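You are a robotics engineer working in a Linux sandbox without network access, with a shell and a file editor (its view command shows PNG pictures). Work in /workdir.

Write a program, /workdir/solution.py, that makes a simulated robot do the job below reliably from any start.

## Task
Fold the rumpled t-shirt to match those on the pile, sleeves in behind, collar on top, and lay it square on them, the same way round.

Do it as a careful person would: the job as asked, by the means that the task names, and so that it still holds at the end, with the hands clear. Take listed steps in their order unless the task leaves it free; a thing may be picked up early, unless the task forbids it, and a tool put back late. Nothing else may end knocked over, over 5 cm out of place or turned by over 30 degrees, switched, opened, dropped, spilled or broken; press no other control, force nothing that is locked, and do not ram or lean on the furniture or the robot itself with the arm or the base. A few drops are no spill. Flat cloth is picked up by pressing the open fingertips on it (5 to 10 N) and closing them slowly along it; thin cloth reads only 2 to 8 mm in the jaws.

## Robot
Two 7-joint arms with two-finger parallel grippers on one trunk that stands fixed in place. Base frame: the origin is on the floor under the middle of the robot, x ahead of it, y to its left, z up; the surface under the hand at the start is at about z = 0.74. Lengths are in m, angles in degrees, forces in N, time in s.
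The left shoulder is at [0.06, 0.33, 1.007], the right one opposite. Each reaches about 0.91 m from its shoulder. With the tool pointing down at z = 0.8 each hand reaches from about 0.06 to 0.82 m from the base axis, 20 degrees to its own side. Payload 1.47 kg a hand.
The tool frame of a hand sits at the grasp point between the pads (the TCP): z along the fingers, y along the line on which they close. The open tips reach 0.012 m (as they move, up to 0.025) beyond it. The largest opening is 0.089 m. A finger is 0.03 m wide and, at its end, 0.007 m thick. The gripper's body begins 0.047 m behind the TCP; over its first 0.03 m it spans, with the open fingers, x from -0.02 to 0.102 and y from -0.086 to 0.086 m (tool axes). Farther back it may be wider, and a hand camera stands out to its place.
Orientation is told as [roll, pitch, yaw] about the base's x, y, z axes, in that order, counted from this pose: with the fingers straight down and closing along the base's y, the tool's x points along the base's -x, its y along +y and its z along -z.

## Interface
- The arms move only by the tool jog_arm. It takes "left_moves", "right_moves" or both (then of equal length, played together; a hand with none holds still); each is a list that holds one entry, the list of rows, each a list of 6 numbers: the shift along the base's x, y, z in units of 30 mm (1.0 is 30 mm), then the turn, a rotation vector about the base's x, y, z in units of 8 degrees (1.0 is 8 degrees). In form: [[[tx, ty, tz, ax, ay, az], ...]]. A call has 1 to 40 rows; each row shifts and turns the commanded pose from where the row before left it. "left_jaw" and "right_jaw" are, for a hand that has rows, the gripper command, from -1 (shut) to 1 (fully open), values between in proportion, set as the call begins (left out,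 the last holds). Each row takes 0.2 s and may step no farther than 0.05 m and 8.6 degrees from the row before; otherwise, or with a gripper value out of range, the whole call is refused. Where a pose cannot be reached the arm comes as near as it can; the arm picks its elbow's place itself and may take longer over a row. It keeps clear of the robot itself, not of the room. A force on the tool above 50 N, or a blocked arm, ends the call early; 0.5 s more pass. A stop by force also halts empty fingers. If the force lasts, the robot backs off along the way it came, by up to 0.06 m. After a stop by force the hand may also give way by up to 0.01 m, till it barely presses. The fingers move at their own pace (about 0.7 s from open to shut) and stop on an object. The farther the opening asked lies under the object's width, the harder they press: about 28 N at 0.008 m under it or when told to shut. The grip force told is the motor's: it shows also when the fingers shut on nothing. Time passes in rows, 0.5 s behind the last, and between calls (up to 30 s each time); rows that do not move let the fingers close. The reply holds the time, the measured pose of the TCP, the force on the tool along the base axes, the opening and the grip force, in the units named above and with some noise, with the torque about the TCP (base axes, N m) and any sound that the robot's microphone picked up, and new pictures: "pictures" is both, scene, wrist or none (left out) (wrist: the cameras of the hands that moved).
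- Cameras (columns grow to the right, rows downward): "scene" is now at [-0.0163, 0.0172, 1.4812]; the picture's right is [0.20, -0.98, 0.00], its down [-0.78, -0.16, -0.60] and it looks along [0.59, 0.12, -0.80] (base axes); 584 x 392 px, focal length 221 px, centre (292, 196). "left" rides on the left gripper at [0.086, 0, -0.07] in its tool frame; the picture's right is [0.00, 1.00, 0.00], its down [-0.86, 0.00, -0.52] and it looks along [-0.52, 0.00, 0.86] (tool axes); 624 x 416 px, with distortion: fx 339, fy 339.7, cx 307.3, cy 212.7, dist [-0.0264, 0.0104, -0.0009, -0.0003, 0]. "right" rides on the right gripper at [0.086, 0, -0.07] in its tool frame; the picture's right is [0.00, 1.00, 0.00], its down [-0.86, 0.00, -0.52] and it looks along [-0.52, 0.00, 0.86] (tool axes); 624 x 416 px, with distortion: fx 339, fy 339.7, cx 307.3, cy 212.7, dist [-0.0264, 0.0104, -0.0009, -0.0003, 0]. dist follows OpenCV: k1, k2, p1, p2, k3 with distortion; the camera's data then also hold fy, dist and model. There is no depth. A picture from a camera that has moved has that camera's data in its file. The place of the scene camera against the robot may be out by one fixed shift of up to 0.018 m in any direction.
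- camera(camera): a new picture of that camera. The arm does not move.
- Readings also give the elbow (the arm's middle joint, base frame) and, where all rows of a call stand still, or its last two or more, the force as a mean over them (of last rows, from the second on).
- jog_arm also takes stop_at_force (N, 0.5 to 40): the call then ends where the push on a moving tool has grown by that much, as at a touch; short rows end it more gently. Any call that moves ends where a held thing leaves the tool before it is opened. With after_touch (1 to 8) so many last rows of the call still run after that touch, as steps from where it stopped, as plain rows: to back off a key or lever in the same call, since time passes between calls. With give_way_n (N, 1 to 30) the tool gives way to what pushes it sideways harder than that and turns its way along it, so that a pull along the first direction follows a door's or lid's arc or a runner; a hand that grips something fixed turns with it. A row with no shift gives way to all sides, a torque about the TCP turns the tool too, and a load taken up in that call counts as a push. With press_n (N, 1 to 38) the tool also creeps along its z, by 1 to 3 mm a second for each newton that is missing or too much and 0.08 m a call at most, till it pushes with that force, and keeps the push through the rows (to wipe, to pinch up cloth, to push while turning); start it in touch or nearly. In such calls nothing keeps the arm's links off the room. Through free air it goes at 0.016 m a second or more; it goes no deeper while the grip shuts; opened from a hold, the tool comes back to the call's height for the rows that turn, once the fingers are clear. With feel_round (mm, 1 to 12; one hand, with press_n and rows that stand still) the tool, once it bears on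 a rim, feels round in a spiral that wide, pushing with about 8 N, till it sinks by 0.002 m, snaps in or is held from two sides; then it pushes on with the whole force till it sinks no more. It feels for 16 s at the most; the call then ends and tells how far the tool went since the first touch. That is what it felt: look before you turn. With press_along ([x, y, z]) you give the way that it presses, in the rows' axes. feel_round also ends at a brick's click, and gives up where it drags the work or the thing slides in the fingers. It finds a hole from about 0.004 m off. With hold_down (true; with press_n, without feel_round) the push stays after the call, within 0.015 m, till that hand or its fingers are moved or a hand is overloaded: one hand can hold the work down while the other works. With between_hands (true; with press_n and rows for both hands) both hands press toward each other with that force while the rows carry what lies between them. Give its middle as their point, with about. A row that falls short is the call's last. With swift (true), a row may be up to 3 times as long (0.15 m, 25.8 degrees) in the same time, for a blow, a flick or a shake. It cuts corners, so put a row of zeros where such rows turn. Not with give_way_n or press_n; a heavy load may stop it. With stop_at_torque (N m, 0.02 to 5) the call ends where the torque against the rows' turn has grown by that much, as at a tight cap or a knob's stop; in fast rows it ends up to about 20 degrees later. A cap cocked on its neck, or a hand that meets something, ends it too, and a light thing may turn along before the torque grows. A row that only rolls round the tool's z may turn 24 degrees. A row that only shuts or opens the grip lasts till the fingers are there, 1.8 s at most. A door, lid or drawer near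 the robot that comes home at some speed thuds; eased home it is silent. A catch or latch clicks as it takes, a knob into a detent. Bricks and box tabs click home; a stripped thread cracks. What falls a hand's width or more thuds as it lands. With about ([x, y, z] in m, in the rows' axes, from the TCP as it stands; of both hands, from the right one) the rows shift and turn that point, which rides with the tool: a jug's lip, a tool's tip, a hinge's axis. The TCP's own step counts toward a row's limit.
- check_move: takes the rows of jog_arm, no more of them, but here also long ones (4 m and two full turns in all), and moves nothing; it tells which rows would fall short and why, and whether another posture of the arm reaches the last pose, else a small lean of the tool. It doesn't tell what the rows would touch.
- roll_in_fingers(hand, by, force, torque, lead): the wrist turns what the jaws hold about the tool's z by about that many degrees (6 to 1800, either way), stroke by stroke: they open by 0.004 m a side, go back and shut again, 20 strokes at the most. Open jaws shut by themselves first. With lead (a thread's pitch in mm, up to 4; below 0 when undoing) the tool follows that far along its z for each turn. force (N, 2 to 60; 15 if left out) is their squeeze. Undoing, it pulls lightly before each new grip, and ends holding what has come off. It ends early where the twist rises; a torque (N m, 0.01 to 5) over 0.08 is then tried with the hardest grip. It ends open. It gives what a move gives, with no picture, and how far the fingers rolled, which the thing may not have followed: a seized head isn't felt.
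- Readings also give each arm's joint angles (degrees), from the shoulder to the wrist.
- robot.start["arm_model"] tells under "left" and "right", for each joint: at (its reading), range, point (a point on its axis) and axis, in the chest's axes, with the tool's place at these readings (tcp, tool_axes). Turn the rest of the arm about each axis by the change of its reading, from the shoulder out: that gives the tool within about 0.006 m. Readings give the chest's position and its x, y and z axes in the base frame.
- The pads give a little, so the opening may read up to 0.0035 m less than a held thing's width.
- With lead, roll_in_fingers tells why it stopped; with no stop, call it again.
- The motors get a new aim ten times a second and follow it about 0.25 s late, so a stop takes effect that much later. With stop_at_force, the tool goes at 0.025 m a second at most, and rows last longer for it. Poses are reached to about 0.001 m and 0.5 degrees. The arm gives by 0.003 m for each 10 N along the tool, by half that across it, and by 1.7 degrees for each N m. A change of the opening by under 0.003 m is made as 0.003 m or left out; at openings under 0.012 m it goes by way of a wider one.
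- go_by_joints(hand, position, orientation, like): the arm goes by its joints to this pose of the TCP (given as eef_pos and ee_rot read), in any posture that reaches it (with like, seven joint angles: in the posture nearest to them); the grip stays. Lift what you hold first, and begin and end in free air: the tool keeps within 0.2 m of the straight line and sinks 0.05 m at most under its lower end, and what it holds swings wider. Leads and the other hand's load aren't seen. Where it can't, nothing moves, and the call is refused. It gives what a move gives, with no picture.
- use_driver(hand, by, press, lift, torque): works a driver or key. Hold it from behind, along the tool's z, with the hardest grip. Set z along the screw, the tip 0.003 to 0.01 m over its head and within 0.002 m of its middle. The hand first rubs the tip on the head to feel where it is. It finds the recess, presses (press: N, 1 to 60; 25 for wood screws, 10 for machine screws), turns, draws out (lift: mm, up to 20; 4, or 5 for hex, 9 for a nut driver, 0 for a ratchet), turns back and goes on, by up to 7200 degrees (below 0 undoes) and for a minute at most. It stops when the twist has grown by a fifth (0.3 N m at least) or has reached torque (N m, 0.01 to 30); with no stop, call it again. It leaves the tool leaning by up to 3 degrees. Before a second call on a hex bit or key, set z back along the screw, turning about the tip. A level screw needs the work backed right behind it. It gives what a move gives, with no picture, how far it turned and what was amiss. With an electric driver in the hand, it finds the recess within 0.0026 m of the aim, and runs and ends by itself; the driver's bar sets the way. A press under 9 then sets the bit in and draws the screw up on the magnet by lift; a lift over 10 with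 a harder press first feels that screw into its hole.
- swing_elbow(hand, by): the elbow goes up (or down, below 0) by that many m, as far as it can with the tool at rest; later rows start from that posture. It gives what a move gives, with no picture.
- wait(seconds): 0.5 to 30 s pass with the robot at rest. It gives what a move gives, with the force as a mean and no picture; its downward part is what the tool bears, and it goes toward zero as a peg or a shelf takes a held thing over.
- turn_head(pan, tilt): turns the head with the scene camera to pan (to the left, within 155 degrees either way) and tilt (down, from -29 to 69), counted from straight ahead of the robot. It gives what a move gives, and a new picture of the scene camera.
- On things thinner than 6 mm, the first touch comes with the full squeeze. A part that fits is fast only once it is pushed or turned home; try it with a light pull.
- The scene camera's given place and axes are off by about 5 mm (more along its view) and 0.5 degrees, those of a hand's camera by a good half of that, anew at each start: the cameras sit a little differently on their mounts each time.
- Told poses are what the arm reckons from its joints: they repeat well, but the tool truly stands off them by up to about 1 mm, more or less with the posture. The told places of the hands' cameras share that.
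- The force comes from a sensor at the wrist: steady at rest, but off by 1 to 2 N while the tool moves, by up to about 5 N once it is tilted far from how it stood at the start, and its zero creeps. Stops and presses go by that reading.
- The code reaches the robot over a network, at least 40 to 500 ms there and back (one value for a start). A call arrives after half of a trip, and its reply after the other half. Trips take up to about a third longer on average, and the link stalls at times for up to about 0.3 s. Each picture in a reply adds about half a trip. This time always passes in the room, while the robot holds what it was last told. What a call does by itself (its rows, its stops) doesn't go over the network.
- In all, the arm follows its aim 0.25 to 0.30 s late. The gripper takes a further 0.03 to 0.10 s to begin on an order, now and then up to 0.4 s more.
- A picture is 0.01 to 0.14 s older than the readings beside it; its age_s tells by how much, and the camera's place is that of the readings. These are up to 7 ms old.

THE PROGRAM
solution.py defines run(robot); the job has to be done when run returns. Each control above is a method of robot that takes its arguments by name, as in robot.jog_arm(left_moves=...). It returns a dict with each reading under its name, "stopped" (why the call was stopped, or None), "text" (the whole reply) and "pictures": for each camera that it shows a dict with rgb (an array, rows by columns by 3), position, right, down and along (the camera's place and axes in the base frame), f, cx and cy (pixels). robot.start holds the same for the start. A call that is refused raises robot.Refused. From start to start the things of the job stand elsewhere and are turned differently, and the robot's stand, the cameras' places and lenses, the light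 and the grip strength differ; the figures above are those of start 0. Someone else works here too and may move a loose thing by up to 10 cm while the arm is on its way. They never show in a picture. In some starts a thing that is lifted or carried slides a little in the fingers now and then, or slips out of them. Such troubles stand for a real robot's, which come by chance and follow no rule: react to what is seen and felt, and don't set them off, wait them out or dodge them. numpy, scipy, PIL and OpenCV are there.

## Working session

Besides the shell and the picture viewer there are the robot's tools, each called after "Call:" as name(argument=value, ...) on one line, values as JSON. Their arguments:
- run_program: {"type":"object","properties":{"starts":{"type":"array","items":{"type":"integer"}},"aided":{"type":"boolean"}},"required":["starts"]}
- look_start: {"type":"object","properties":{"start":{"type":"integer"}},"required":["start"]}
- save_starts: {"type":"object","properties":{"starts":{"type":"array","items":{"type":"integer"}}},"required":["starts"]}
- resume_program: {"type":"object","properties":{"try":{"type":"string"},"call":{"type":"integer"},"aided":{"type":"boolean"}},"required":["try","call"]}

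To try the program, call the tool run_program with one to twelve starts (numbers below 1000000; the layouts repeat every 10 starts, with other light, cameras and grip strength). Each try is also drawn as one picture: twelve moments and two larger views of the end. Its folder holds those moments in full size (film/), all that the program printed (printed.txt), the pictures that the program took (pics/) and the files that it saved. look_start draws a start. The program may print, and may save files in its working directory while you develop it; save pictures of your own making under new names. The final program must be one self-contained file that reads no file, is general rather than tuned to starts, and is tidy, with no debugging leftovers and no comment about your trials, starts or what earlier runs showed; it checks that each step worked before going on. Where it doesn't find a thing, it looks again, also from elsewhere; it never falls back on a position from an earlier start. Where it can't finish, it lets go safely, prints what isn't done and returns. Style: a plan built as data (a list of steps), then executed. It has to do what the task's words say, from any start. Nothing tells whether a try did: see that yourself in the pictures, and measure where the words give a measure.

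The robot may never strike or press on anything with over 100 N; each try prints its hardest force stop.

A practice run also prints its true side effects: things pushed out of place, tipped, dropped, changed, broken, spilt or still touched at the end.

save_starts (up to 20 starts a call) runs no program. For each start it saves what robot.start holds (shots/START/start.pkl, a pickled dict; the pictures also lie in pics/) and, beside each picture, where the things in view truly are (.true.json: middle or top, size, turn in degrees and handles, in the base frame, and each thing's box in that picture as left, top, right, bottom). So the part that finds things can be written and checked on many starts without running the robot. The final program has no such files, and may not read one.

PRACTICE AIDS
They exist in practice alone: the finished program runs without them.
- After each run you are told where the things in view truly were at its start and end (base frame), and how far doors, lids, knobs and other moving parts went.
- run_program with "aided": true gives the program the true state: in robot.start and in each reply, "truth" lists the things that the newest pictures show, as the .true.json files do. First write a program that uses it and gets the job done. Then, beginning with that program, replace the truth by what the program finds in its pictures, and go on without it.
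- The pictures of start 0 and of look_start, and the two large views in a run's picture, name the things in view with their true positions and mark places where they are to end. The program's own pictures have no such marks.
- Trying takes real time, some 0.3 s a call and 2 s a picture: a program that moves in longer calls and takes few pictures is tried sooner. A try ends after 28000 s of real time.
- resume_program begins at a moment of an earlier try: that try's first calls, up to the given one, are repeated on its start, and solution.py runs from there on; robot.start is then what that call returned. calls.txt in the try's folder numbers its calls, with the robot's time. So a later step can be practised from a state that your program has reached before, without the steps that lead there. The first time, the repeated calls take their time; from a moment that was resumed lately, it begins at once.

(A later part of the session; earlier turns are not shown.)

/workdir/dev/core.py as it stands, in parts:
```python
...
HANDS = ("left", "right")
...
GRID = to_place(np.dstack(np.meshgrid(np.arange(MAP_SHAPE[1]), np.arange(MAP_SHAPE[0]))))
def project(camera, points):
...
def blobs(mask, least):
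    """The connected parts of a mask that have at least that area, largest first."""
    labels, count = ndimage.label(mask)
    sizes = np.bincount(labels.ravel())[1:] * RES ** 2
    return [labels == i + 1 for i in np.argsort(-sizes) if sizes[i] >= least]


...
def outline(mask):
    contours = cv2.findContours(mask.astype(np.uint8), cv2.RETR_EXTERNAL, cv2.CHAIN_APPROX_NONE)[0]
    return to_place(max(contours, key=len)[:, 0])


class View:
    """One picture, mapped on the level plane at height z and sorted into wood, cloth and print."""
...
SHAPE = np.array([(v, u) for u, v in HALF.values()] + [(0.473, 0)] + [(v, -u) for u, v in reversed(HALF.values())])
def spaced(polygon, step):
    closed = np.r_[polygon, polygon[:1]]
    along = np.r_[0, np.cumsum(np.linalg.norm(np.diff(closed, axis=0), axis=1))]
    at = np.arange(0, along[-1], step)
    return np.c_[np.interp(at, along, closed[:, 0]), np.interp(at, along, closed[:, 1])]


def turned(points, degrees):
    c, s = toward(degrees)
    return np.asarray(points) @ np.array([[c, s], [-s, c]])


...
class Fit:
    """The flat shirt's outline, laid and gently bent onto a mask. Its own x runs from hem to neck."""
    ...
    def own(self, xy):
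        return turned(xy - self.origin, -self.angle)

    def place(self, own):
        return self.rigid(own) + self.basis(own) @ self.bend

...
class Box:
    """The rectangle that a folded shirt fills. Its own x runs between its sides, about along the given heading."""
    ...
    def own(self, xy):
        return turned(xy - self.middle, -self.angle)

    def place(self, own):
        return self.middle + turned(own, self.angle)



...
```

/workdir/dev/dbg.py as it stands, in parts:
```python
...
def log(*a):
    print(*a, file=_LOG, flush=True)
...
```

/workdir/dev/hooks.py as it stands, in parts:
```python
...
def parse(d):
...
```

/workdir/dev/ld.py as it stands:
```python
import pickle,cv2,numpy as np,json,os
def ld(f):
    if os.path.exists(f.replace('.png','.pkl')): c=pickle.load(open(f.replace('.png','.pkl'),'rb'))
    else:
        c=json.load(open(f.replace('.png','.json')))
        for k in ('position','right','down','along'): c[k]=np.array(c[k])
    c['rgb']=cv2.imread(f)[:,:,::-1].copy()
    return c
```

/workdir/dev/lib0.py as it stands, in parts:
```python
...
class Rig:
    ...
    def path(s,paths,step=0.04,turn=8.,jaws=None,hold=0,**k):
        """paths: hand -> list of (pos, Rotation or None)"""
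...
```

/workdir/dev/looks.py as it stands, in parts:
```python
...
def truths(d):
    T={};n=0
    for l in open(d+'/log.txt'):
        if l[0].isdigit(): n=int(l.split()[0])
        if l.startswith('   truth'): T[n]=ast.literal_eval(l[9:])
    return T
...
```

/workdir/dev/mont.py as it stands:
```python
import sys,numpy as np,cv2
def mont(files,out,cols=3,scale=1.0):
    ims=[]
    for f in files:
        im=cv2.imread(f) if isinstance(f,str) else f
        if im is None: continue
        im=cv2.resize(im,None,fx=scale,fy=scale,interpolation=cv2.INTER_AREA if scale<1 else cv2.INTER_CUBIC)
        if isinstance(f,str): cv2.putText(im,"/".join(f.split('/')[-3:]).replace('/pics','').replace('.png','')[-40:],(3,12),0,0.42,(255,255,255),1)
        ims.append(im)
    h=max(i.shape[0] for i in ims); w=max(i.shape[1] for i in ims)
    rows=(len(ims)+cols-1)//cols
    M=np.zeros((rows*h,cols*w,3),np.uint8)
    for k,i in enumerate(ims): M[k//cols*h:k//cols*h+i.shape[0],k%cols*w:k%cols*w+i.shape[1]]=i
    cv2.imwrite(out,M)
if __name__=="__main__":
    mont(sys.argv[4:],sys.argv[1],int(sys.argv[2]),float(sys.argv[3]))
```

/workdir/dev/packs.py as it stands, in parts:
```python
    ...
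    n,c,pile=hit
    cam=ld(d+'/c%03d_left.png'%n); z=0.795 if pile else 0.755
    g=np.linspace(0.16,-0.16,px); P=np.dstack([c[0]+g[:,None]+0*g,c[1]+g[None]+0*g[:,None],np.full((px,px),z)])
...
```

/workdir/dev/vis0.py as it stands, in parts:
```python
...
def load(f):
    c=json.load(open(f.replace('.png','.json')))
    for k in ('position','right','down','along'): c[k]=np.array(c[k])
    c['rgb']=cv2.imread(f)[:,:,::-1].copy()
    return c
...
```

```bash
cd /workdir/dev && cat looks.py | head -40; cat > neck.py <<'EOF'
import sys,glob,re,pickle,os
from core import *
from ld import ld
from looks import truths
def steps(d):
    """(step name, call number of the look that follows)"""
    out=[]; n=0; cur=None
    for l in open(d+'/log.txt',errors='replace'):
        if l[:1].isdigit(): n=int(l.split()[0])
        elif l.startswith('STEP'): cur=l[5:].strip()
        elif l.startswith('area') and cur: out.append((cur,n)); cur=None
    return out
def mask_at(d,n):
    a,b=(View(ld(d+'/c%03d_%s.png'%(n,h))) for h in HANDS)
    return blobs((a.cloth|b.cloth)&~a.wood&~b.wood,0.01)
if __name__=='__main__':
    D=pickle.load(open('/tmp/masks.pkl','rb')) if os.path.exists('/tmp/masks.pkl') else {}
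    for d in sys.argv[1:]:
        T=truths(d); S=steps(d)
        for i,(s,n) in enumerate(S):
            if s.startswith('fold the left') and i>0 and i+2<len(S) and S[i+1][0].startswith('fold the right') and S[i+2][0].startswith('fold the collar'):
                seq=[]
                for _,k in S[i-1:i+3]:
                    c=np.array(T[k]['centre'][:2]); seq.append((np.packbits(min(mask_at(d,k),key=lambda m:np.linalg.norm(GRID[m].mean(0)-c))),T[k],k))
                D[d.split('/')[-1]]=seq
    pickle.dump(D,open('/tmp/masks.pkl','wb')); print(list(D))
EOF
python3 neck.py ../runs/024_* ../runs/034_* && cat > neck2.py <<'EOF'
import pickle
from core import *
D=pickle.load(open('/tmp/masks.pkl','rb'))
un=lambda m:np.unpackbits(m)[:500*750].reshape(500,750)>0
def local(fit):
    """neck by matching only the collar and shoulders"""
    model=spaced(SHAPE,0.004); model=model[(model[:,0]>0.445)]
    edge=fit.own(fit.edge); edge=edge[edge[:,0]>0.38]
    best=[]
    for dy in np.arange(-0.04,0.041,0.002):
        for a in range(-12,13,2):
            m=turned(model-[0.473,0],a)+[0.473,dy]
            o=np.argsort(edge[:,1]); 
            r=np.array([edge[np.abs(edge[:,1]-y)<0.002][:,0].max(initial=0.38) for y in m[:,1]])-m[:,0]
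            best.append((np.mean(np.abs(r-np.median(r))),dy,a))
    return min(best)
if __name__=='__main__':
  R=[]
  for k,seq in D.items():
    (m0,t0,_),(m1,t1,_),(m2,t2,_),(m3,t3,_)=seq; m0,m1,m2,m3=map(un,(m0,m1,m2,m3))
    f=Fit(m0,180); neck=f.own(np.array(t0['neck'][:2]))[1]; bent=f.own(f.place([0.473,0]))[1]; loc=local(f)
    hem=f.own(np.mean(t0['own_corners'][:2],0)[:2])[1]
    e=f.own(outline(m2)); sh=e[(e[:,0]>0.36)&(e[:,0]<0.42),1]; hm=e[(e[:,0]>0.03)&(e[:,0]<0.09),1]; n2=f.own(np.array(t2['neck'][:2]))[1]
    a,b=np.percentile(sh,[20,80]); c,d=np.percentile(hm,[20,80])
    bx=Box(m3,0); n3=bx.own(np.array(t3['neck'][:2]))
    r=np.array([neck,neck-bent,neck-loc[1],hem,a,b,c,d,n2-(a+b)/2,-n3[1],n3[0]-bx.size[0]/2,*bx.size])*1000; R.append(r)
    print('%-12s'%k,'neck rigid %3d bent %3d local %3d hem %3d | shoulder %4d %3d hemend %4d %3d | strip off %3d packet off %3d back %3d size %d %d'%tuple(r))
  print(np.mean(R,0).round(1),np.std(R,0).round(1))
EOF
python3 neck2.py
```

```text
import sys,glob,re,ast
from a_core import *
from ld import ld
from mont import mont
def truths(d):
    T={};n=0
    for l in open(d+'/log.txt'):
        if l[0].isdigit(): n=int(l.split()[0])
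        if l.startswith('   truth'): T[n]=ast.literal_eval(l[9:])
    return T
def lookpics(d):
    out=[]
    for f in sorted(glob.glob(d+'/c*_left.png')):
        g=f.replace('_left','_right')
        if os.path.exists(g):
            c=ld(f)
            if c['position'][2]>1.2: out.append((int(re.search(r'c(\d+)_left',f).group(1)),c,ld(g)))
    return out
import os
def tile(d,n,cl,cr,T,half=(0.36,0.4),scale=1.0,ctr=None):
    v=View(cl); im=np.clip(v.rgb[:,:,::-1]*1.1,0,255).astype(np.uint8).copy()
    t=T.get(n)
    if t:
        for k,p in enumerate(t['own_corners']+[t['neck']]):
            q=to_cell(p[:2]).astype(int); cv2.circle(im,tuple(map(int,q)),4,[(0,255,0),(0,255,0),(255,255,0),(255,255,0),(255,255,255)][k],-1 if k%2==0 else 1)
    if ctr is None: ctr=(cl['position'][0]+0.22,(cl['position'][1]+cr['position'][1])/2)
    q=to_cell(ctr).astype(int); a,b=int(half[0]/RES),int(half[1]/RES)
    im=cv2.copyMakeBorder(im,200,200,200,200,0)[q[1]-a+200:q[1]+a+200,q[0]-b+200:q[0]+b+200].copy()
    im=cv2.resize(im,None,fx=scale,fy=scale,interpolation=cv2.INTER_AREA)
    cv2.putText(im,d.split('start')[-1]+' c%d'%n,(3,14),0,0.5,(255,255,255),1)
    return im
if __name__=="__main__":
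    cols=int(sys.argv[1]); scale=float(sys.argv[2]); sl=eval('slice(%s)'%sys.argv[3]); ims=[]
    for d in sys.argv[4:]:
        T=truths(d); row=[tile(d,n,a,b,T,scale=scale) for n,a,b in lookpics(d)[sl]]
        per=len(range(100)[sl]) if len(range(100)[sl])<20 else len(row)
        ims+=row+[np.zeros((8,8,3),np.uint8)]*(per-len(row))
    mont(ims,'/tmp/m.png',cols)
['024_start0', '024_start1', '024_start11', '024_start3', '024_start5', '024_start9', '034_start20', '034_start21', '034_start22', '034_start23', '034_start24', '034_start25', '034_start26', '034_start27', '034_start28', '034_start29']
024_start0   neck rigid  -1 bent   2 local -11 hem   0 | shoulder -126  74 hemend -116  90 | strip off   8 packet off  29 back -36 size 234 223
024_start1   neck rigid  12 bent  15 local  10 hem  -1 | shoulder -104  84 hemend -102  95 | strip off  21 packet off  30 back  -7 size 230 207
024_start11  neck rigid  -9 bent  -9 local   0 hem   0 | shoulder -103 104 hemend -105 105 | strip off  -3 packet off   0 back -50 size 224 219
024_start3   neck rigid  18 bent  17 local   6 hem  -9 | shoulder  -42 176 hemend  -99 121 | strip off  36 packet off  35 back -25 size 213 227
024_start5   neck rigid -10 bent -10 local   1 hem  -1 | shoulder  -93  98 hemend -108 109 | strip off -14 packet off   7 back -14 size 224 228
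024_start9   neck rigid -28 bent -27 local   1 hem  -2 | shoulder -122  79 hemend -125 100 | strip off  -8 packet off  15 back -22 size 234 230
034_start20  neck rigid  -2 bent   0 local   1 hem  -2 | shoulder -110  99 hemend -109 106 | strip off   2 packet off  -4 back  -9 size 236 219
034_start21  neck rigid  -9 bent  -4 local  -7 hem  -8 | shoulder  -95 102 hemend -106 111 | strip off -12 packet off -23 back -20 size 238 222
034_start22  neck rigid -13 bent  -5 local  -1 hem  -8 | shoulder -106  80 hemend -106 100 | strip off -10 packet off  -1 back -18 size 225 210
034_start23  neck rigid  -1 bent   0 local   6 hem   2 | shoulder -104 106 hemend -106 111 | strip off  -4 packet off  -4 back -61 size 225 227
034_start24  neck rigid   4 bent   1 local  -1 hem  -4 | shoulder -117  88 hemend -114  89 | strip off  19 packet off  40 back -64 size 207 220
034_start25  neck rigid  11 bent   9 local   9 hem  13 | shoulder -121  96 hemend -112  91 | strip off  16 packet off  19 back -14 size 229 230
034_start26  neck rigid   1 bent   6 local   3 hem   3 | shoulder -102  99 hemend -110  95 | strip off   2 packet off -23 back -19 size 239 216
034_start27  neck rigid   1 bent   4 local  -2 hem   0 | shoulder  -95 108 hemend  -97 120 | strip off  -8 packet off  11 back -27 size 232 222
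034_start28  neck rigid  -8 bent  -6 local   0 hem   0 | shoulder  -97  96 hemend -106 102 | strip off  -7 packet off   1 back  -5 size 235 209
034_start29  neck rigid -12 bent -12 local   0 hem   0 | shoulder -102 111 hemend -123 105 | strip off -17 packet off -38 back -24 size 223 228
[  -3.    -1.2    1.    -1.3 -102.8  100.6 -109.5  103.6    1.2    6.
  -26.4  228.5  221.6] [11.3 10.9  5.5  5.2 18.5 22.4  7.4  9.5 14.7 21.7 17.7  8.5  7.2]
```

```bash
cd /workdir/dev && cat > colv.py <<'EOF'
import sys,pickle
from core import *
from ld import ld
from mont import mont
from hooks import parse
from neck import steps
px=290; ims=[]; top=[]; 
for d in sys.argv[1:]:
    R={r['n']:r for r in parse(d)}; S=steps(d); i=max(i for i,(s,n) in enumerate(S) if s.startswith('fold the collar')); n0,n1=S[i-1][1],S[i][1]
    held=[n for n in range(n0,n1) if all(0.0008<h['o']<0.02 for h in R[n]['H'])]
    print(d[-7:],'open',[h['o'] for h in R[held[0]]['H']],[h['o'] for h in R[held[-1]]['H']])
    for n,k,out in ((n0,held[0],top),(n1,held[-1],ims)):
        G=np.array([h['p'][:2] for h in R[k]['H']]); c=G.mean(0)+[0.06 if n==n0 else -0.07,0]; cam=ld(d+'/c%03d_left.png'%n); z=0.748 if n==n0 else 0.755
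        g=np.linspace(0.15,-0.15,px); P=np.dstack([c[0]+g[:,None]+0*g,c[1]+g[None]+0*g[:,None],np.full((px,px),z)])
        u,v=project(cam,P); im=cv2.remap(cam['rgb'][:,:,::-1].copy(),u,v,cv2.INTER_CUBIC); im=np.clip((im*(200/np.percentile(im[...,2],90))-20)*1.2,0,255).astype(np.uint8)
        f=lambda p:(int((0.15-(p[1]-c[1]))/0.3*px),int((0.15-(p[0]-c[0]))/0.3*px))
        for p in G: cv2.drawMarker(im,f(p),(0,255,0),0,9)
        cv2.circle(im,f(R[n]['T']['neck']),2,(255,255,255),-1)
        cv2.putText(im,d.split('start')[-1]+' c%d'%n,(3,14),0,0.5,(255,255,255),1); out.append(im)
m=len(top); mont(top[:5]+ims[:5]+top[5:]+ims[5:],'/tmp/m.png',min(m,5))
EOF
python3 colv.py ../runs/034_start2{1,6,9,4,7,0,2,3,5,8}
```

```text
start21 open [0.0032, 0.0028] [0.0028, 0.0028]
start26 open [0.0032, 0.0048] [0.0032, 0.0044]
start29 open [0.0036, 0.004] [0.0032, 0.004]
start24 open [0.0021, 0.0032] [0.0021, 0.0032]
start27 open [0.0023, 0.0023] [0.0023, 0.0023]
start20 open [0.0023, 0.0037] [0.0021, 0.0037]
start22 open [0.004, 0.0035] [0.004, 0.0035]
start23 open [0.0032, 0.0032] [0.0032, 0.0032]
start25 open [0.002, 0.007] [0.002, 0.0043]
start28 open [0.0061, 0.0035] [0.0061, 0.0035]
```

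View /tmp/m.png

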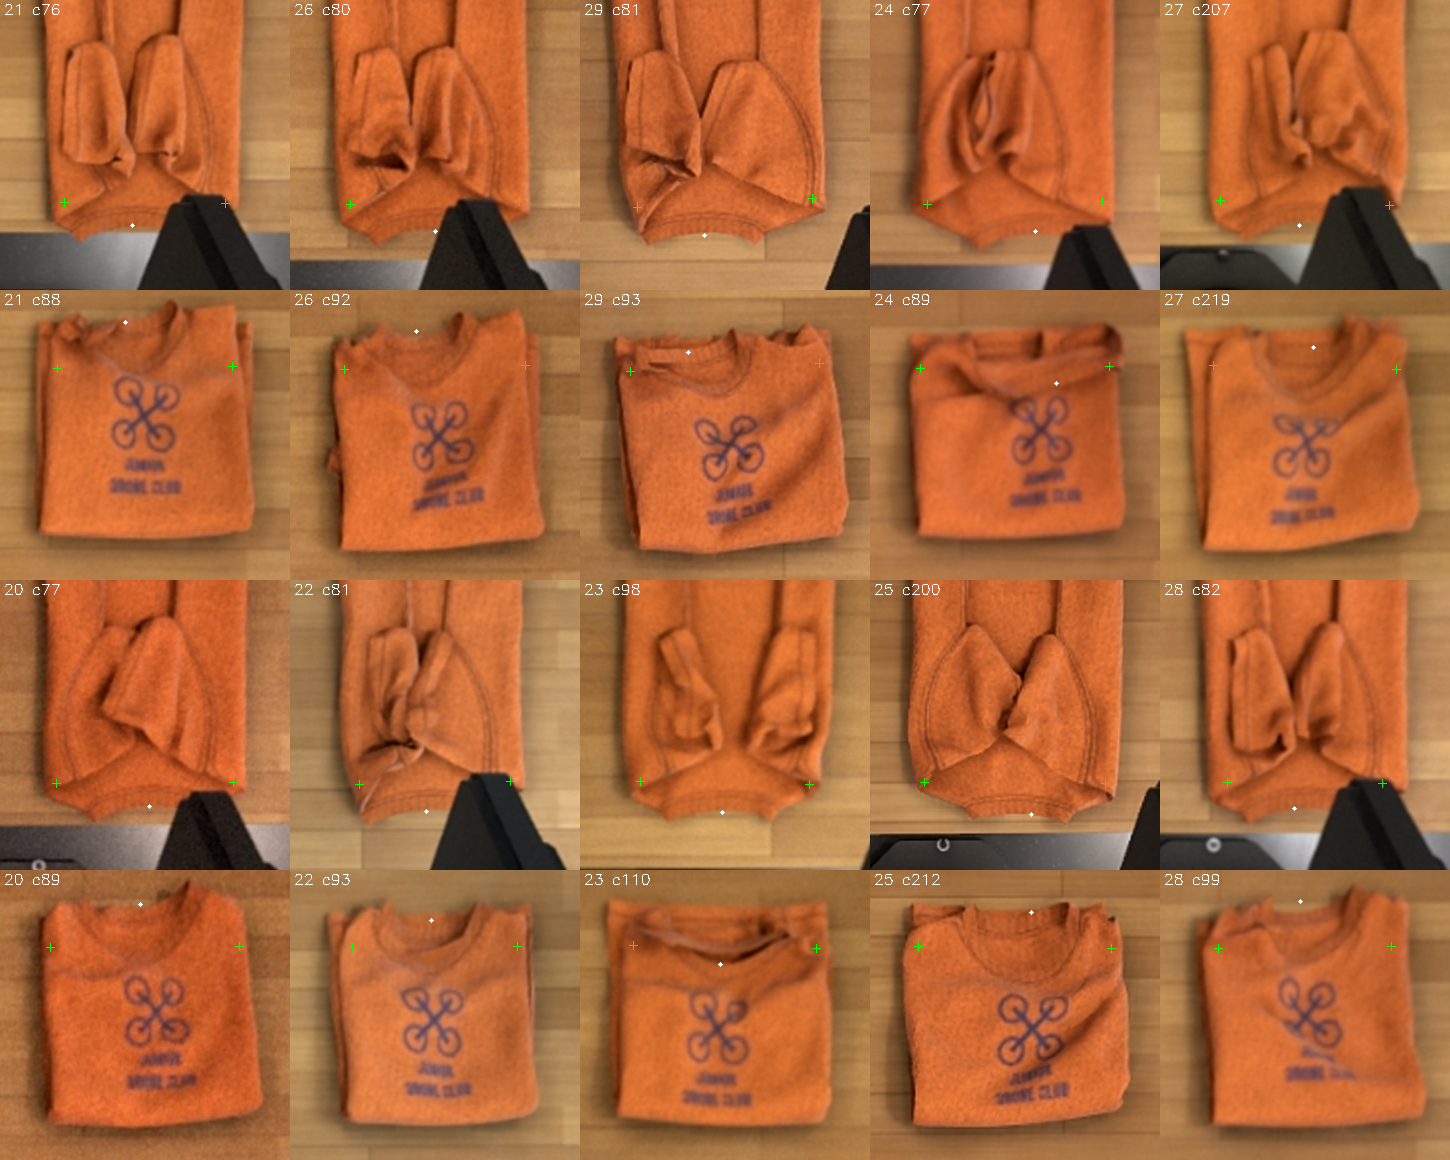

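```bash
cd /workdir/dev && cat > colz.py <<'EOF'
import sys,numpy as np
from hooks import parse
from neck import steps
for d in sys.argv[1:]:
    R={r['n']:r for r in parse(d)}; S=steps(d); I=[i for i,(s,n) in enumerate(S) if s.startswith('fold the collar')]
    for i in I:
        n0,n1=S[i-1][1],S[i][1]
        held=[n for n in range(n0,n1) if all(0.0008<h['o']<0.02 for h in R[n]['H'])]
        if len(held)<2: continue
        def tip(h):
            from scipy.spatial.transform import Rotation as Ro
            return h['p']+Ro.from_euler('xyz',h['r'],degrees=True).apply([0,0,-0.02])
        out=''
        for n,k in ((held[0]-2,held[0]),(held[0],held[0]),(held[-1],held[-1]),(held[-1]+1,held[-1]),(n1,held[-1])):
            G=np.mean([tip(h) for h in R[k]['H']],0); q=np.array(R[n]['T']['neck'])
            out+=' (%3d %3d %2d)'%tuple(np.r_[q[:2]-G[:2],q[2]-0.74]*1000)
        print(d.split('/')[-1],out,'lean',[int(max(abs(np.array(h['r'][:2])))) for h in R[held[-1]]['H']],'x %.2f'%G[0])
EOF
python3 colz.py ../runs/024_* ../runs/034_*
```

```text
024_start1  (-19 -23  2) (-18 -25  5) (-12 -22 17) ( 31 -20  8) ( 31 -20  8) lean [26, 38] x 0.85
024_start11  (-29   3  0) (-31   4  5) (-18   2 28) ( -5   7 18) ( -5   7 18) lean [20, 35] x 0.83
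024_start3  (-28 -24  2) (-27 -26 13) (-17 -26 26) ( 25 -21 23) ( 23 -22 23) lean [0, 0] x 0.69
024_start5  (-26  11  2) (-23  12 13) (-12  14 31) ( 30   2  7) ( 30   1  7) lean [11, 5] x 0.75
024_start9  (-33   4  2) (-34   3  6) (-22  -2 29) ( 26  -6  6) ( 26  -6  6) lean [5, 0] x 0.71
034_start20  (-24  -4  2) (-27  -7  9) (-21  -8 23) ( 37   5  6) ( 37   5  6) lean [20, 20] x 0.81
034_start21  (-23  13  2) (-25  15  7) (-15  14 27) ( 34  19 20) ( 34  19 21) lean [29, 47] x 0.86
034_start22  (-30   8  2) (-32   9  8) (-17   4 26) ( 24   3  7) ( 24   3  7) lean [11, 11] x 0.76
034_start23  (-30   2  2) (-32   3  2) (-20   5 27) (-18   4 28) (-19   4 28) lean [5, 5] x 0.74
034_start24  (-29 -21  2) (-33 -24  3) (-27 -27 22) (-23 -43 24) (-23 -43 24) lean [20, 20] x 0.81
034_start25  (-32 -15  2) (-34 -15  9) (-21 -11 29) ( 32 -16 11) ( 32 -16 11) lean [11, 5] x 0.76
034_start26  (-30   0  2) (-31  -1  4) (-26  -1 24) ( 27  17  8) ( 27  17  7) lean [19, 38] x 0.83
034_start27  (-23   5  2) (-26   5  2) ( -9  -3 32) ( 17  -9  6) ( 17  -9  6) lean [5, 14] x 0.76
034_start28  (-30   7  2) (-30   8  8) (-23   6 23) ( 43   3  2) ( 43   3  2) lean [5, 17] x 0.76
034_start29  (-33  21  2) (-31  25  3) (-13  25 29) ( 11  37 17) ( 11  37 17) lean [11, 11] x 0.77
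```

```bash
cd /workdir/dev && ls && wc -l b*.py dbg.py && cat b0_head.py b1_arm.py b2_see.py
```

```text
a_core.py
b0_head.py
b1_arm.py
b2_see.py
b3_fit.py
b4_hands.py
b5_job.py
build.sh
calls.py
colv.py
colz.py
core.py
dbg.py
exp.sh
fake.py
fk2.py
flatm.py
grips.py
hook2.py
hooks.py
kin.py
last.py
ld.py
lib0.py
looks.py
metrics.py
mont.py
neck.py
neck2.py
old_b4_011.py
old_b5_008.py
old_b5_010.py
old_b5_011.py
old_b5_024.py
p1.py
p2.py
p3.py
p4.py
packs.py
plog.py
rep.sh
resume.py
ridge.py
segtest.py
shear.py
stages.py
stereo.py
story.py
t1.py
t2.py
tfit.py
towall.py
towm.py
tpl.py
vis0.py
watch.py
x_collar.py
x_probe.py
x_stack.py
x_tow.py
zoom.py
   63 b0_head.py
  145 b1_arm.py
  107 b2_see.py
  103 b3_fit.py
  107 b4_hands.py
  467 b5_job.py
   28 dbg.py
 1020 total
import math
from collections import namedtuple
from contextlib import suppress
from functools import partial

import cv2
import numpy as np
from scipy import ndimage
from scipy.interpolate import CubicHermiteSpline
from scipy.spatial.transform import Rotation

HANDS = ("left", "right")
SIDE = {"left": 1, "right": -1}
TABLE = 0.74                # height of the table top
JAW_SPAN = 0.089
UP = np.array([0, 0, 1.0, 0, 0, 0])
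DOWNWARD = [0, 0, -1]
TURN = np.array([0, 0, 0, 1.0, 0, 0])
TOOL_DOWN = np.diag([-1.0, 1.0, -1.0])
WRIST_BACK, WRIST_ASIDE = 0.247, 0.076   # where the wrist's middle lies from the TCP
ARM_SPAN = 0.626            # shoulder to wrist, a little short of a straight arm
RES = 0.002                 # cell of the table map
MAP_X, MAP_Y = 1.1, 0.9     # its far left corner
MAP_SHAPE = (500, 750)


class Trouble(Exception):
    """A step did not work out."""


# ---------------------------------------------------------------- geometry

def unit(v):
    return np.asarray(v, float) / max(np.linalg.norm(v), 1e-9)


def heading(v):
    return math.degrees(math.atan2(v[1], v[0]))


def wrapped(degrees):
    return (degrees + 180) % 360 - 180


def toward(degrees):
    return np.array([math.cos(math.radians(degrees)), math.sin(math.radians(degrees))])


def pose(xy, z, yaw, lean=(0, 0)):
    """A hand's pose: place, turn about the fingers, and the way and angle by which they lean."""
    return np.array([xy[0], xy[1], z, yaw, lean[0], lean[1]], float)


def rotation(p):
    zero = np.zeros_like(p[..., 3])
    return (Rotation.from_rotvec(np.stack([p[..., 5], -p[..., 4], zero], -1), degrees=True)
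            * Rotation.from_rotvec(np.stack([zero, zero, p[..., 3]], -1), degrees=True))


def jaw(width):
    return float(np.clip(2 * width / JAW_SPAN - 1, -1, 1))


def subdivide(routes, stride, twist):
    """Cuts the hands' lists of poses into equally many steps no longer than stride and twist."""
    steps = {h: [r[0]] for h, r in routes.items()}
    for goals in list(zip(*routes.values()))[1:]:
        legs = {h: goal - steps[h][-1] for h, goal in zip(routes, goals)}
        longest = max(max(np.linalg.norm(d[:3]) / stride, (abs(d[3]) * 1.05 + np.linalg.norm(d[4:])) / twist) for d in legs.values())
        count = max(1, math.ceil(longest - 0.01))
        for h, d in legs.items():
            steps[h] += [steps[h][-1] + d * (i + 1) / count for i in range(count)]
    return {h: np.array(s) for h, s in steps.items()}


class Arm:
    """Kinematics of one arm, to tell what it reaches and where its links will go. Joints come in batches."""

    GIRTH = np.array([0.06, 0.065, 0.055, 0.05, 0.05, 0.06, 0.055, 0.05, 0.05, 0.025, 0.03, 0.03])
    WALL_GAP = np.array([0.055] * 5 + [0.02] * 7)
    HAND = np.array([[0, 0, -0.09], [0.08, 0, -0.07], [0, 0.045, -0.07], [0, -0.045, -0.07]])

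    def __init__(self, hand, start):
        model, chest = start["arm_model"][hand], np.array(start["chest position"])
        self.hand = hand
        self.at = np.radians(model["at"])
        self.points = np.array(model["point"]) + chest
        self.axes = np.array([unit(a) for a in model["axis"]])
        self.tcp = np.array(model["tcp"]) + chest
        self.tool = np.array(model["tool_axes"]).T
        self.range = np.radians(model["range"])
        self.shoulder = self.points[0]

    def forward(self, q):
        turn, shift, points, axes = np.tile(np.eye(3), (len(q), 1, 1)), np.zeros((len(q), 3)), [], []
        for point, axis, angle in zip(self.points, self.axes, (q - self.at).T):
            points.append(turn @ point + shift)
            axes.append(turn @ axis)
            turn = turn @ Rotation.from_rotvec(np.outer(angle, axis)).as_matrix()
            shift = points[-1] - turn @ point
        return turn @ self.tcp + shift, turn @ self.tool, np.stack(points, 1), np.stack(axes, 1)

    def follow(self, q, poses, swing=None, rounds=2):
        """The joints that reach the poses from q by the least change, or with the elbow swung that far to the left."""
        want = rotation(poses).as_matrix() @ TOOL_DOWN
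        for _ in range(rounds):
            tcp, tool, points, axes = self.forward(q)
            error = np.c_[poses[:, :3] - tcp, Rotation.from_matrix(want @ tool.swapaxes(1, 2)).as_rotvec()]
            columns = np.dstack([np.cross(axes, tcp[:, None] - points), axes])
            inverse = columns @ np.linalg.inv(columns.swapaxes(1, 2) @ columns + 1e-4 * np.eye(6))
            step = (inverse @ error[..., None])[..., 0]
            if swing is not None:
                left = np.cross([0, 0, 1.0], unit(poses[0, :3] - self.shoulder))
                pull = np.cross(axes, points[:, 3:4] - points) @ left * (np.arange(7) < 3)
                pull = pull - (inverse @ columns.swapaxes(1, 2) @ pull[..., None])[..., 0]
                step += pull * 25 * (swing - (points[:, 3] - self.shoulder) @ left)[:, None]
            q = q + step * np.minimum(1, 0.3 / (np.abs(step).max(1, keepdims=True) + 1e-9))
        return q

    def postures(self, poses, swing):
        bearing, side = math.radians(heading(poses[0, :2] - self.shoulder[:2])), SIDE[self.hand]
        q = np.array([[-side * bearing, -0.4, 0, 1.9, 0, 1.3, side * (math.radians(p[3] - 180) - bearing)] for p in poses])
        return self.follow(self.follow(q, poses, rounds=10), poses, swing, rounds=30)

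    def body(self, q):
        """Middles of the balls (radii: GIRTH) that stand for the arm, and the TCP."""
        tcp, tool, points, _ = self.forward(q)
        elbow, wrist, flange = points[:, 3], points[:, 5], points[:, 6]
        links = [(elbow + self.shoulder) / 2, *(elbow + (wrist - elbow) * f for f in (0, 0.25, 0.5, 0.75, 1)), (wrist + flange) / 2, flange]
        return np.concatenate([np.stack(links, 1), tcp[:, None] + self.HAND @ tool.swapaxes(1, 2)], 1), tcp

    def risk(self, q, wall):
        """How far each posture comes into the margins of wall, table, head and joint limits, in cm or the like."""
        balls = self.body(q)[0]
        mast = np.linalg.norm(balls[..., :2] - [-0.03, 0], axis=2) - self.GIRTH - 0.1
        room = np.minimum.reduce([wall - self.WALL_GAP - balls[..., 1] - self.GIRTH, balls[..., 2] - self.GIRTH - TABLE - 0.005, mast])
        play = np.minimum(q - self.range[:, 0], self.range[:, 1] - q).min(1)
        return 100 * np.maximum(-room.min(1), 0) + 20 * np.maximum(0.2 - play, 0)

    def reaches(self, p):
        fingers = rotation(p).apply([0, 0, -1.0])
        wrist = p[:3] - WRIST_BACK * fingers - self.shoulder
        along = wrist @ fingers
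        return math.hypot(along, np.linalg.norm(wrist - along * fingers) - WRIST_ASIDE) < ARM_SPAN

    def leaning(self, xy, z, yaw, least=0):
        """The pose at that place, leaning outward no more than the reach demands."""
        out = unit(np.asarray(xy) - self.shoulder[:2])
        for angle in range(least, 76, 3):
            p = pose(xy, z, yaw, out * angle)
            if self.reaches(p):
                break
        return p

    def holding(self, xy, z, yaw):
        """The pose that has the fingertips at that place."""
        p = self.leaning(xy, z + 0.02, yaw)
        p[:3] = np.r_[xy, z] - rotation(p).apply([0, 0, -0.02])
        return p

    def pinch_pose(self, xy, closing, width, least=0, z=TABLE):
        """Pose with both fingertips level on the surface at xy, closing about along that heading."""
        out = np.asarray(xy) - self.shoulder[:2]
        options = [(abs(off) + angle * 0.7, off, angle) for off in range(-80, 81, 10) for angle in range(least, 46, 5)]
        for _, off, angle in sorted(options):
            yaw = closing + off - 90
            way = toward(yaw) * np.sign(toward(yaw) @ out)
            sin, cos = math.sin(math.radians(angle)), math.cos(math.radians(angle))
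            tip = 0.025 - 0.013 * (width / JAW_SPAN) ** 3
            p = pose(xy - way * (0.02 * sin - 0.008 * (angle > 0) * cos), z + tip * cos + 0.009 * sin, yaw, way * angle)
            if self.reaches(p) and self.reaches(p + UP * 0.06):
                break
        return p


def plan(arms, routes, wall, joints):
    """Picks for each hand the way round of the tool and the first posture that keep its route clearest.

    Returns the risk that remains, and for each hand the turn to add to its route and the joints to start from.
    """
    steps, options = subdivide(routes, 0.06, 12), {}
    for h, route in steps.items():
        arm = arms[h]
        neutral = 180 + heading(route[:, :2].mean(0) - arm.shoulder[:2])
        first = 180 * math.floor((neutral - (route[:, 3].min() + route[:, 3].max()) / 2) / 180)
        turns, swings = (g.ravel() for g in np.meshgrid([first, first + 180], [0, -0.05, 0.05, -0.1, 0.1, -0.16, 0.16]))
        q = begin = arm.postures(route[0] + np.outer(turns, TURN), swings)
        risk = np.max([arm.risk(joints[h] + (q - joints[h]) * f, wall) for f in (0.35, 0.7)], 0)
        awkward, balls = np.zeros(len(q)), []
        for p in route:
            q = arm.follow(q, p + np.outer(turns, TURN))
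            body, tcp = arm.body(q)
            risk = np.maximum(risk, arm.risk(q, wall) + 1000 * np.maximum(np.linalg.norm(tcp - p[:3], axis=1) - 0.004, 0))
            awkward = np.maximum(awkward, 0.1 * (q[:, 2] ** 2 + q[:, 4] ** 2) + 0.05 * q[:, 6] ** 2)
            balls.append(body)
        options[h] = turns, begin, risk, awkward, np.stack(balls, 1)
    if len(options) == 1:
        (h, (turns, begin, risk, awkward, _)), = options.items()
        i = np.argmin(risk + awkward)
        return risk[i], {h: (turns[i], begin[i])}
    left, right = options["left"], options["right"]
    gap = np.array([(np.linalg.norm(balls[None, :, :, None] - right[4][:, :, None], axis=4) - Arm.GIRTH[:, None] - Arm.GIRTH).min((1, 2, 3))
                    for balls in left[4]])
    risk = left[2][:, None] + right[2] + 100 * np.maximum(0.04 - gap, 0)
    i, j = np.unravel_index(np.argmin(risk + left[3][:, None] + right[3] - 2 * np.minimum(gap, 0.15)), risk.shape)
    return risk[i, j], {"left": (left[0][i], left[1][i]), "right": (right[0][j], right[1][j])}


# ---------------------------------------------------------------- seeing

def to_cell(xy):
    xy = np.asarray(xy, float)
    return np.stack([(MAP_Y - xy[..., 1]) / RES, (MAP_X - xy[..., 0]) / RES], -1)


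def to_place(cell):
    cell = np.asarray(cell, float)
    return np.stack([MAP_X - cell[..., 1] * RES, MAP_Y - cell[..., 0] * RES], -1)


GRID = to_place(np.dstack(np.meshgrid(np.arange(MAP_SHAPE[1]), np.arange(MAP_SHAPE[0]))))


def project(camera, points):
    d = points - camera["position"]
    depth = np.maximum(d @ camera["along"], 1e-3)
    x, y = np.clip(d @ camera["right"] / depth, -3, 3), np.clip(d @ camera["down"] / depth, -3, 3)
    k1, k2, p1, p2, k3 = camera.get("dist", np.zeros(5))
    r = x * x + y * y
    grow = 1 + r * (k1 + r * (k2 + r * k3))
    x, y = x * grow + 2 * p1 * x * y + p2 * (r + 2 * x * x), y * grow + p1 * (r + 2 * y * y) + 2 * p2 * x * y
    return (camera["f"] * x + camera["cx"]).astype(np.float32), (camera.get("fy", camera["f"]) * y + camera["cy"]).astype(np.float32)


def disc(radius):
    n = 2 * int(round(radius / RES)) + 1
    return cv2.getStructuringElement(cv2.MORPH_ELLIPSE, (n, n))


def grown(mask, by):
    return (cv2.dilate if by > 0 else cv2.erode)(mask.astype(np.uint8), disc(abs(by))) > 0


def blobs(mask, least):
    """The connected parts of a mask that have at least that area, largest first."""
    labels, count = ndimage.label(mask)
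    sizes = np.bincount(labels.ravel())[1:] * RES ** 2
    return [labels == i + 1 for i in np.argsort(-sizes) if sizes[i] >= least]


def area(mask):
    return mask.sum() * RES ** 2


def outline(mask):
    contours = cv2.findContours(mask.astype(np.uint8), cv2.RETR_EXTERNAL, cv2.CHAIN_APPROX_NONE)[0]
    return to_place(max(contours, key=len)[:, 0])


class View:
    """One picture, mapped on the level plane at height z and sorted into wood, cloth and print."""

    def __init__(self, camera, z=TABLE + 0.005):
        self.camera = camera
        picture = cv2.GaussianBlur(camera["rgb"], (0, 0), 0.7).astype(np.float32) + 1
        r, g, b = np.moveaxis(picture, 2, 0)
        hue = (g - b) / np.maximum(r - b, 1)
        warm = (r > 1.1 * g) & (g > 1.25 * b) & (g > 35)
        wooden = warm & (hue > np.percentile(hue[warm], 85) - 0.1) if warm.sum() > 500 else np.ones_like(warm)
        picture *= np.array([165, 125, 75], np.float32) / np.median(picture[wooden], 0)
        u, v = project(camera, np.dstack([GRID, np.full(MAP_SHAPE, z)]))
        self.rgb = cv2.remap(picture, u, v, cv2.INTER_LINEAR)
        r, g, b = np.moveaxis(self.rgb, 2, 0)
        self.seen = r > 0
        self.hue = (g - b) / np.maximum(r - b, 1)
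        vivid = (r - b > 0.3 * r) & (r > 45)
        self.wood = vivid & (self.hue >= 0.45) & (self.hue < 0.72)
        orange = vivid & (self.hue < 0.45) & (self.hue > 0.2)
        orange = grown(grown(orange, -0.004), 0.006) & orange
        blue = self.seen & (g - b < 0.22 * (r - b) + 2) & (r < 1.75 * g) & (r > 0.95 * g) & (g > 30) & (r > 1.1 * g)
        self.cloth = ndimage.binary_fill_holes(orange | (blue & grown(grown(orange, 0.016), -0.016))) & ~grown(grown(self.wood, -0.004), 0.004)
        inner, blueness = grown(self.cloth, -0.008), b / np.maximum(r, 1)
        self.print = inner & (blueness > np.median(blueness[inner]) + 0.1) & (self.hue < np.median(self.hue[inner]) - 0.03) if inner.any() else inner

    def creases(self, region):
        """The area of the shadows that ridges cast within a region of cloth."""
        inside = (region & grown(self.cloth, -0.014)).astype(np.float32)
        light = np.log(np.maximum(self.rgb[..., 0], 1)) * inside
        wide, narrow = (cv2.GaussianBlur(light, (0, 0), s) / np.maximum(cv2.GaussianBlur(inside, (0, 0), s), 1e-3) for s in (8, 1.5))
        return area((wide - narrow) * inside > 0.06)


class Bench:
    """The table's front edge, the wall, the pile and the free room beside it."""

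    def __init__(self, views):
        wood = np.any([grown(grown(v.wood | v.cloth, -0.008), 0.008) for v in views], 0)
        top = blobs(wood, 0.2)
        cloths = blobs(views[0].cloth, 0.012)
        if not top or not cloths:
            raise Trouble("the table with the shirts is not in view")
        top = top[0]
        pile = max(cloths, key=lambda m: area(m) / cv2.contourArea(cv2.convexHull(outline(m).astype(np.float32))) + 20 * area(m & views[0].print))
        self.pile_at = GRID[pile].mean(0)
        self.left = GRID[pile][:, 1].min()
        columns = top[:, (GRID[0, :, 1] < self.left) & (GRID[0, :, 1] > self.left - 0.6)]
        self.front = np.median([GRID[c, 0, 0].min() for c in columns.T if c.any()])
        rows = top[np.abs(GRID[:, 0, 0] - self.pile_at[0]) < 0.1]
        self.wall = np.median([GRID[0, r, 1].max() for r in rows if r.any()])
        strip = (GRID[..., 0] > self.front + 0.04) & (GRID[..., 0] < self.front + 0.45) & (GRID[..., 1] < self.left - 0.05)
        clutter = strip & np.all([~grown(v.wood | grown(v.cloth, 0.01), 0.002) for v in views], 0)
        self.right = max([GRID[m][:, 1].max() for m in blobs(clutter, 2e-4)], default=self.left - 0.75)
        self.middle = (self.left + self.right) / 2
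```

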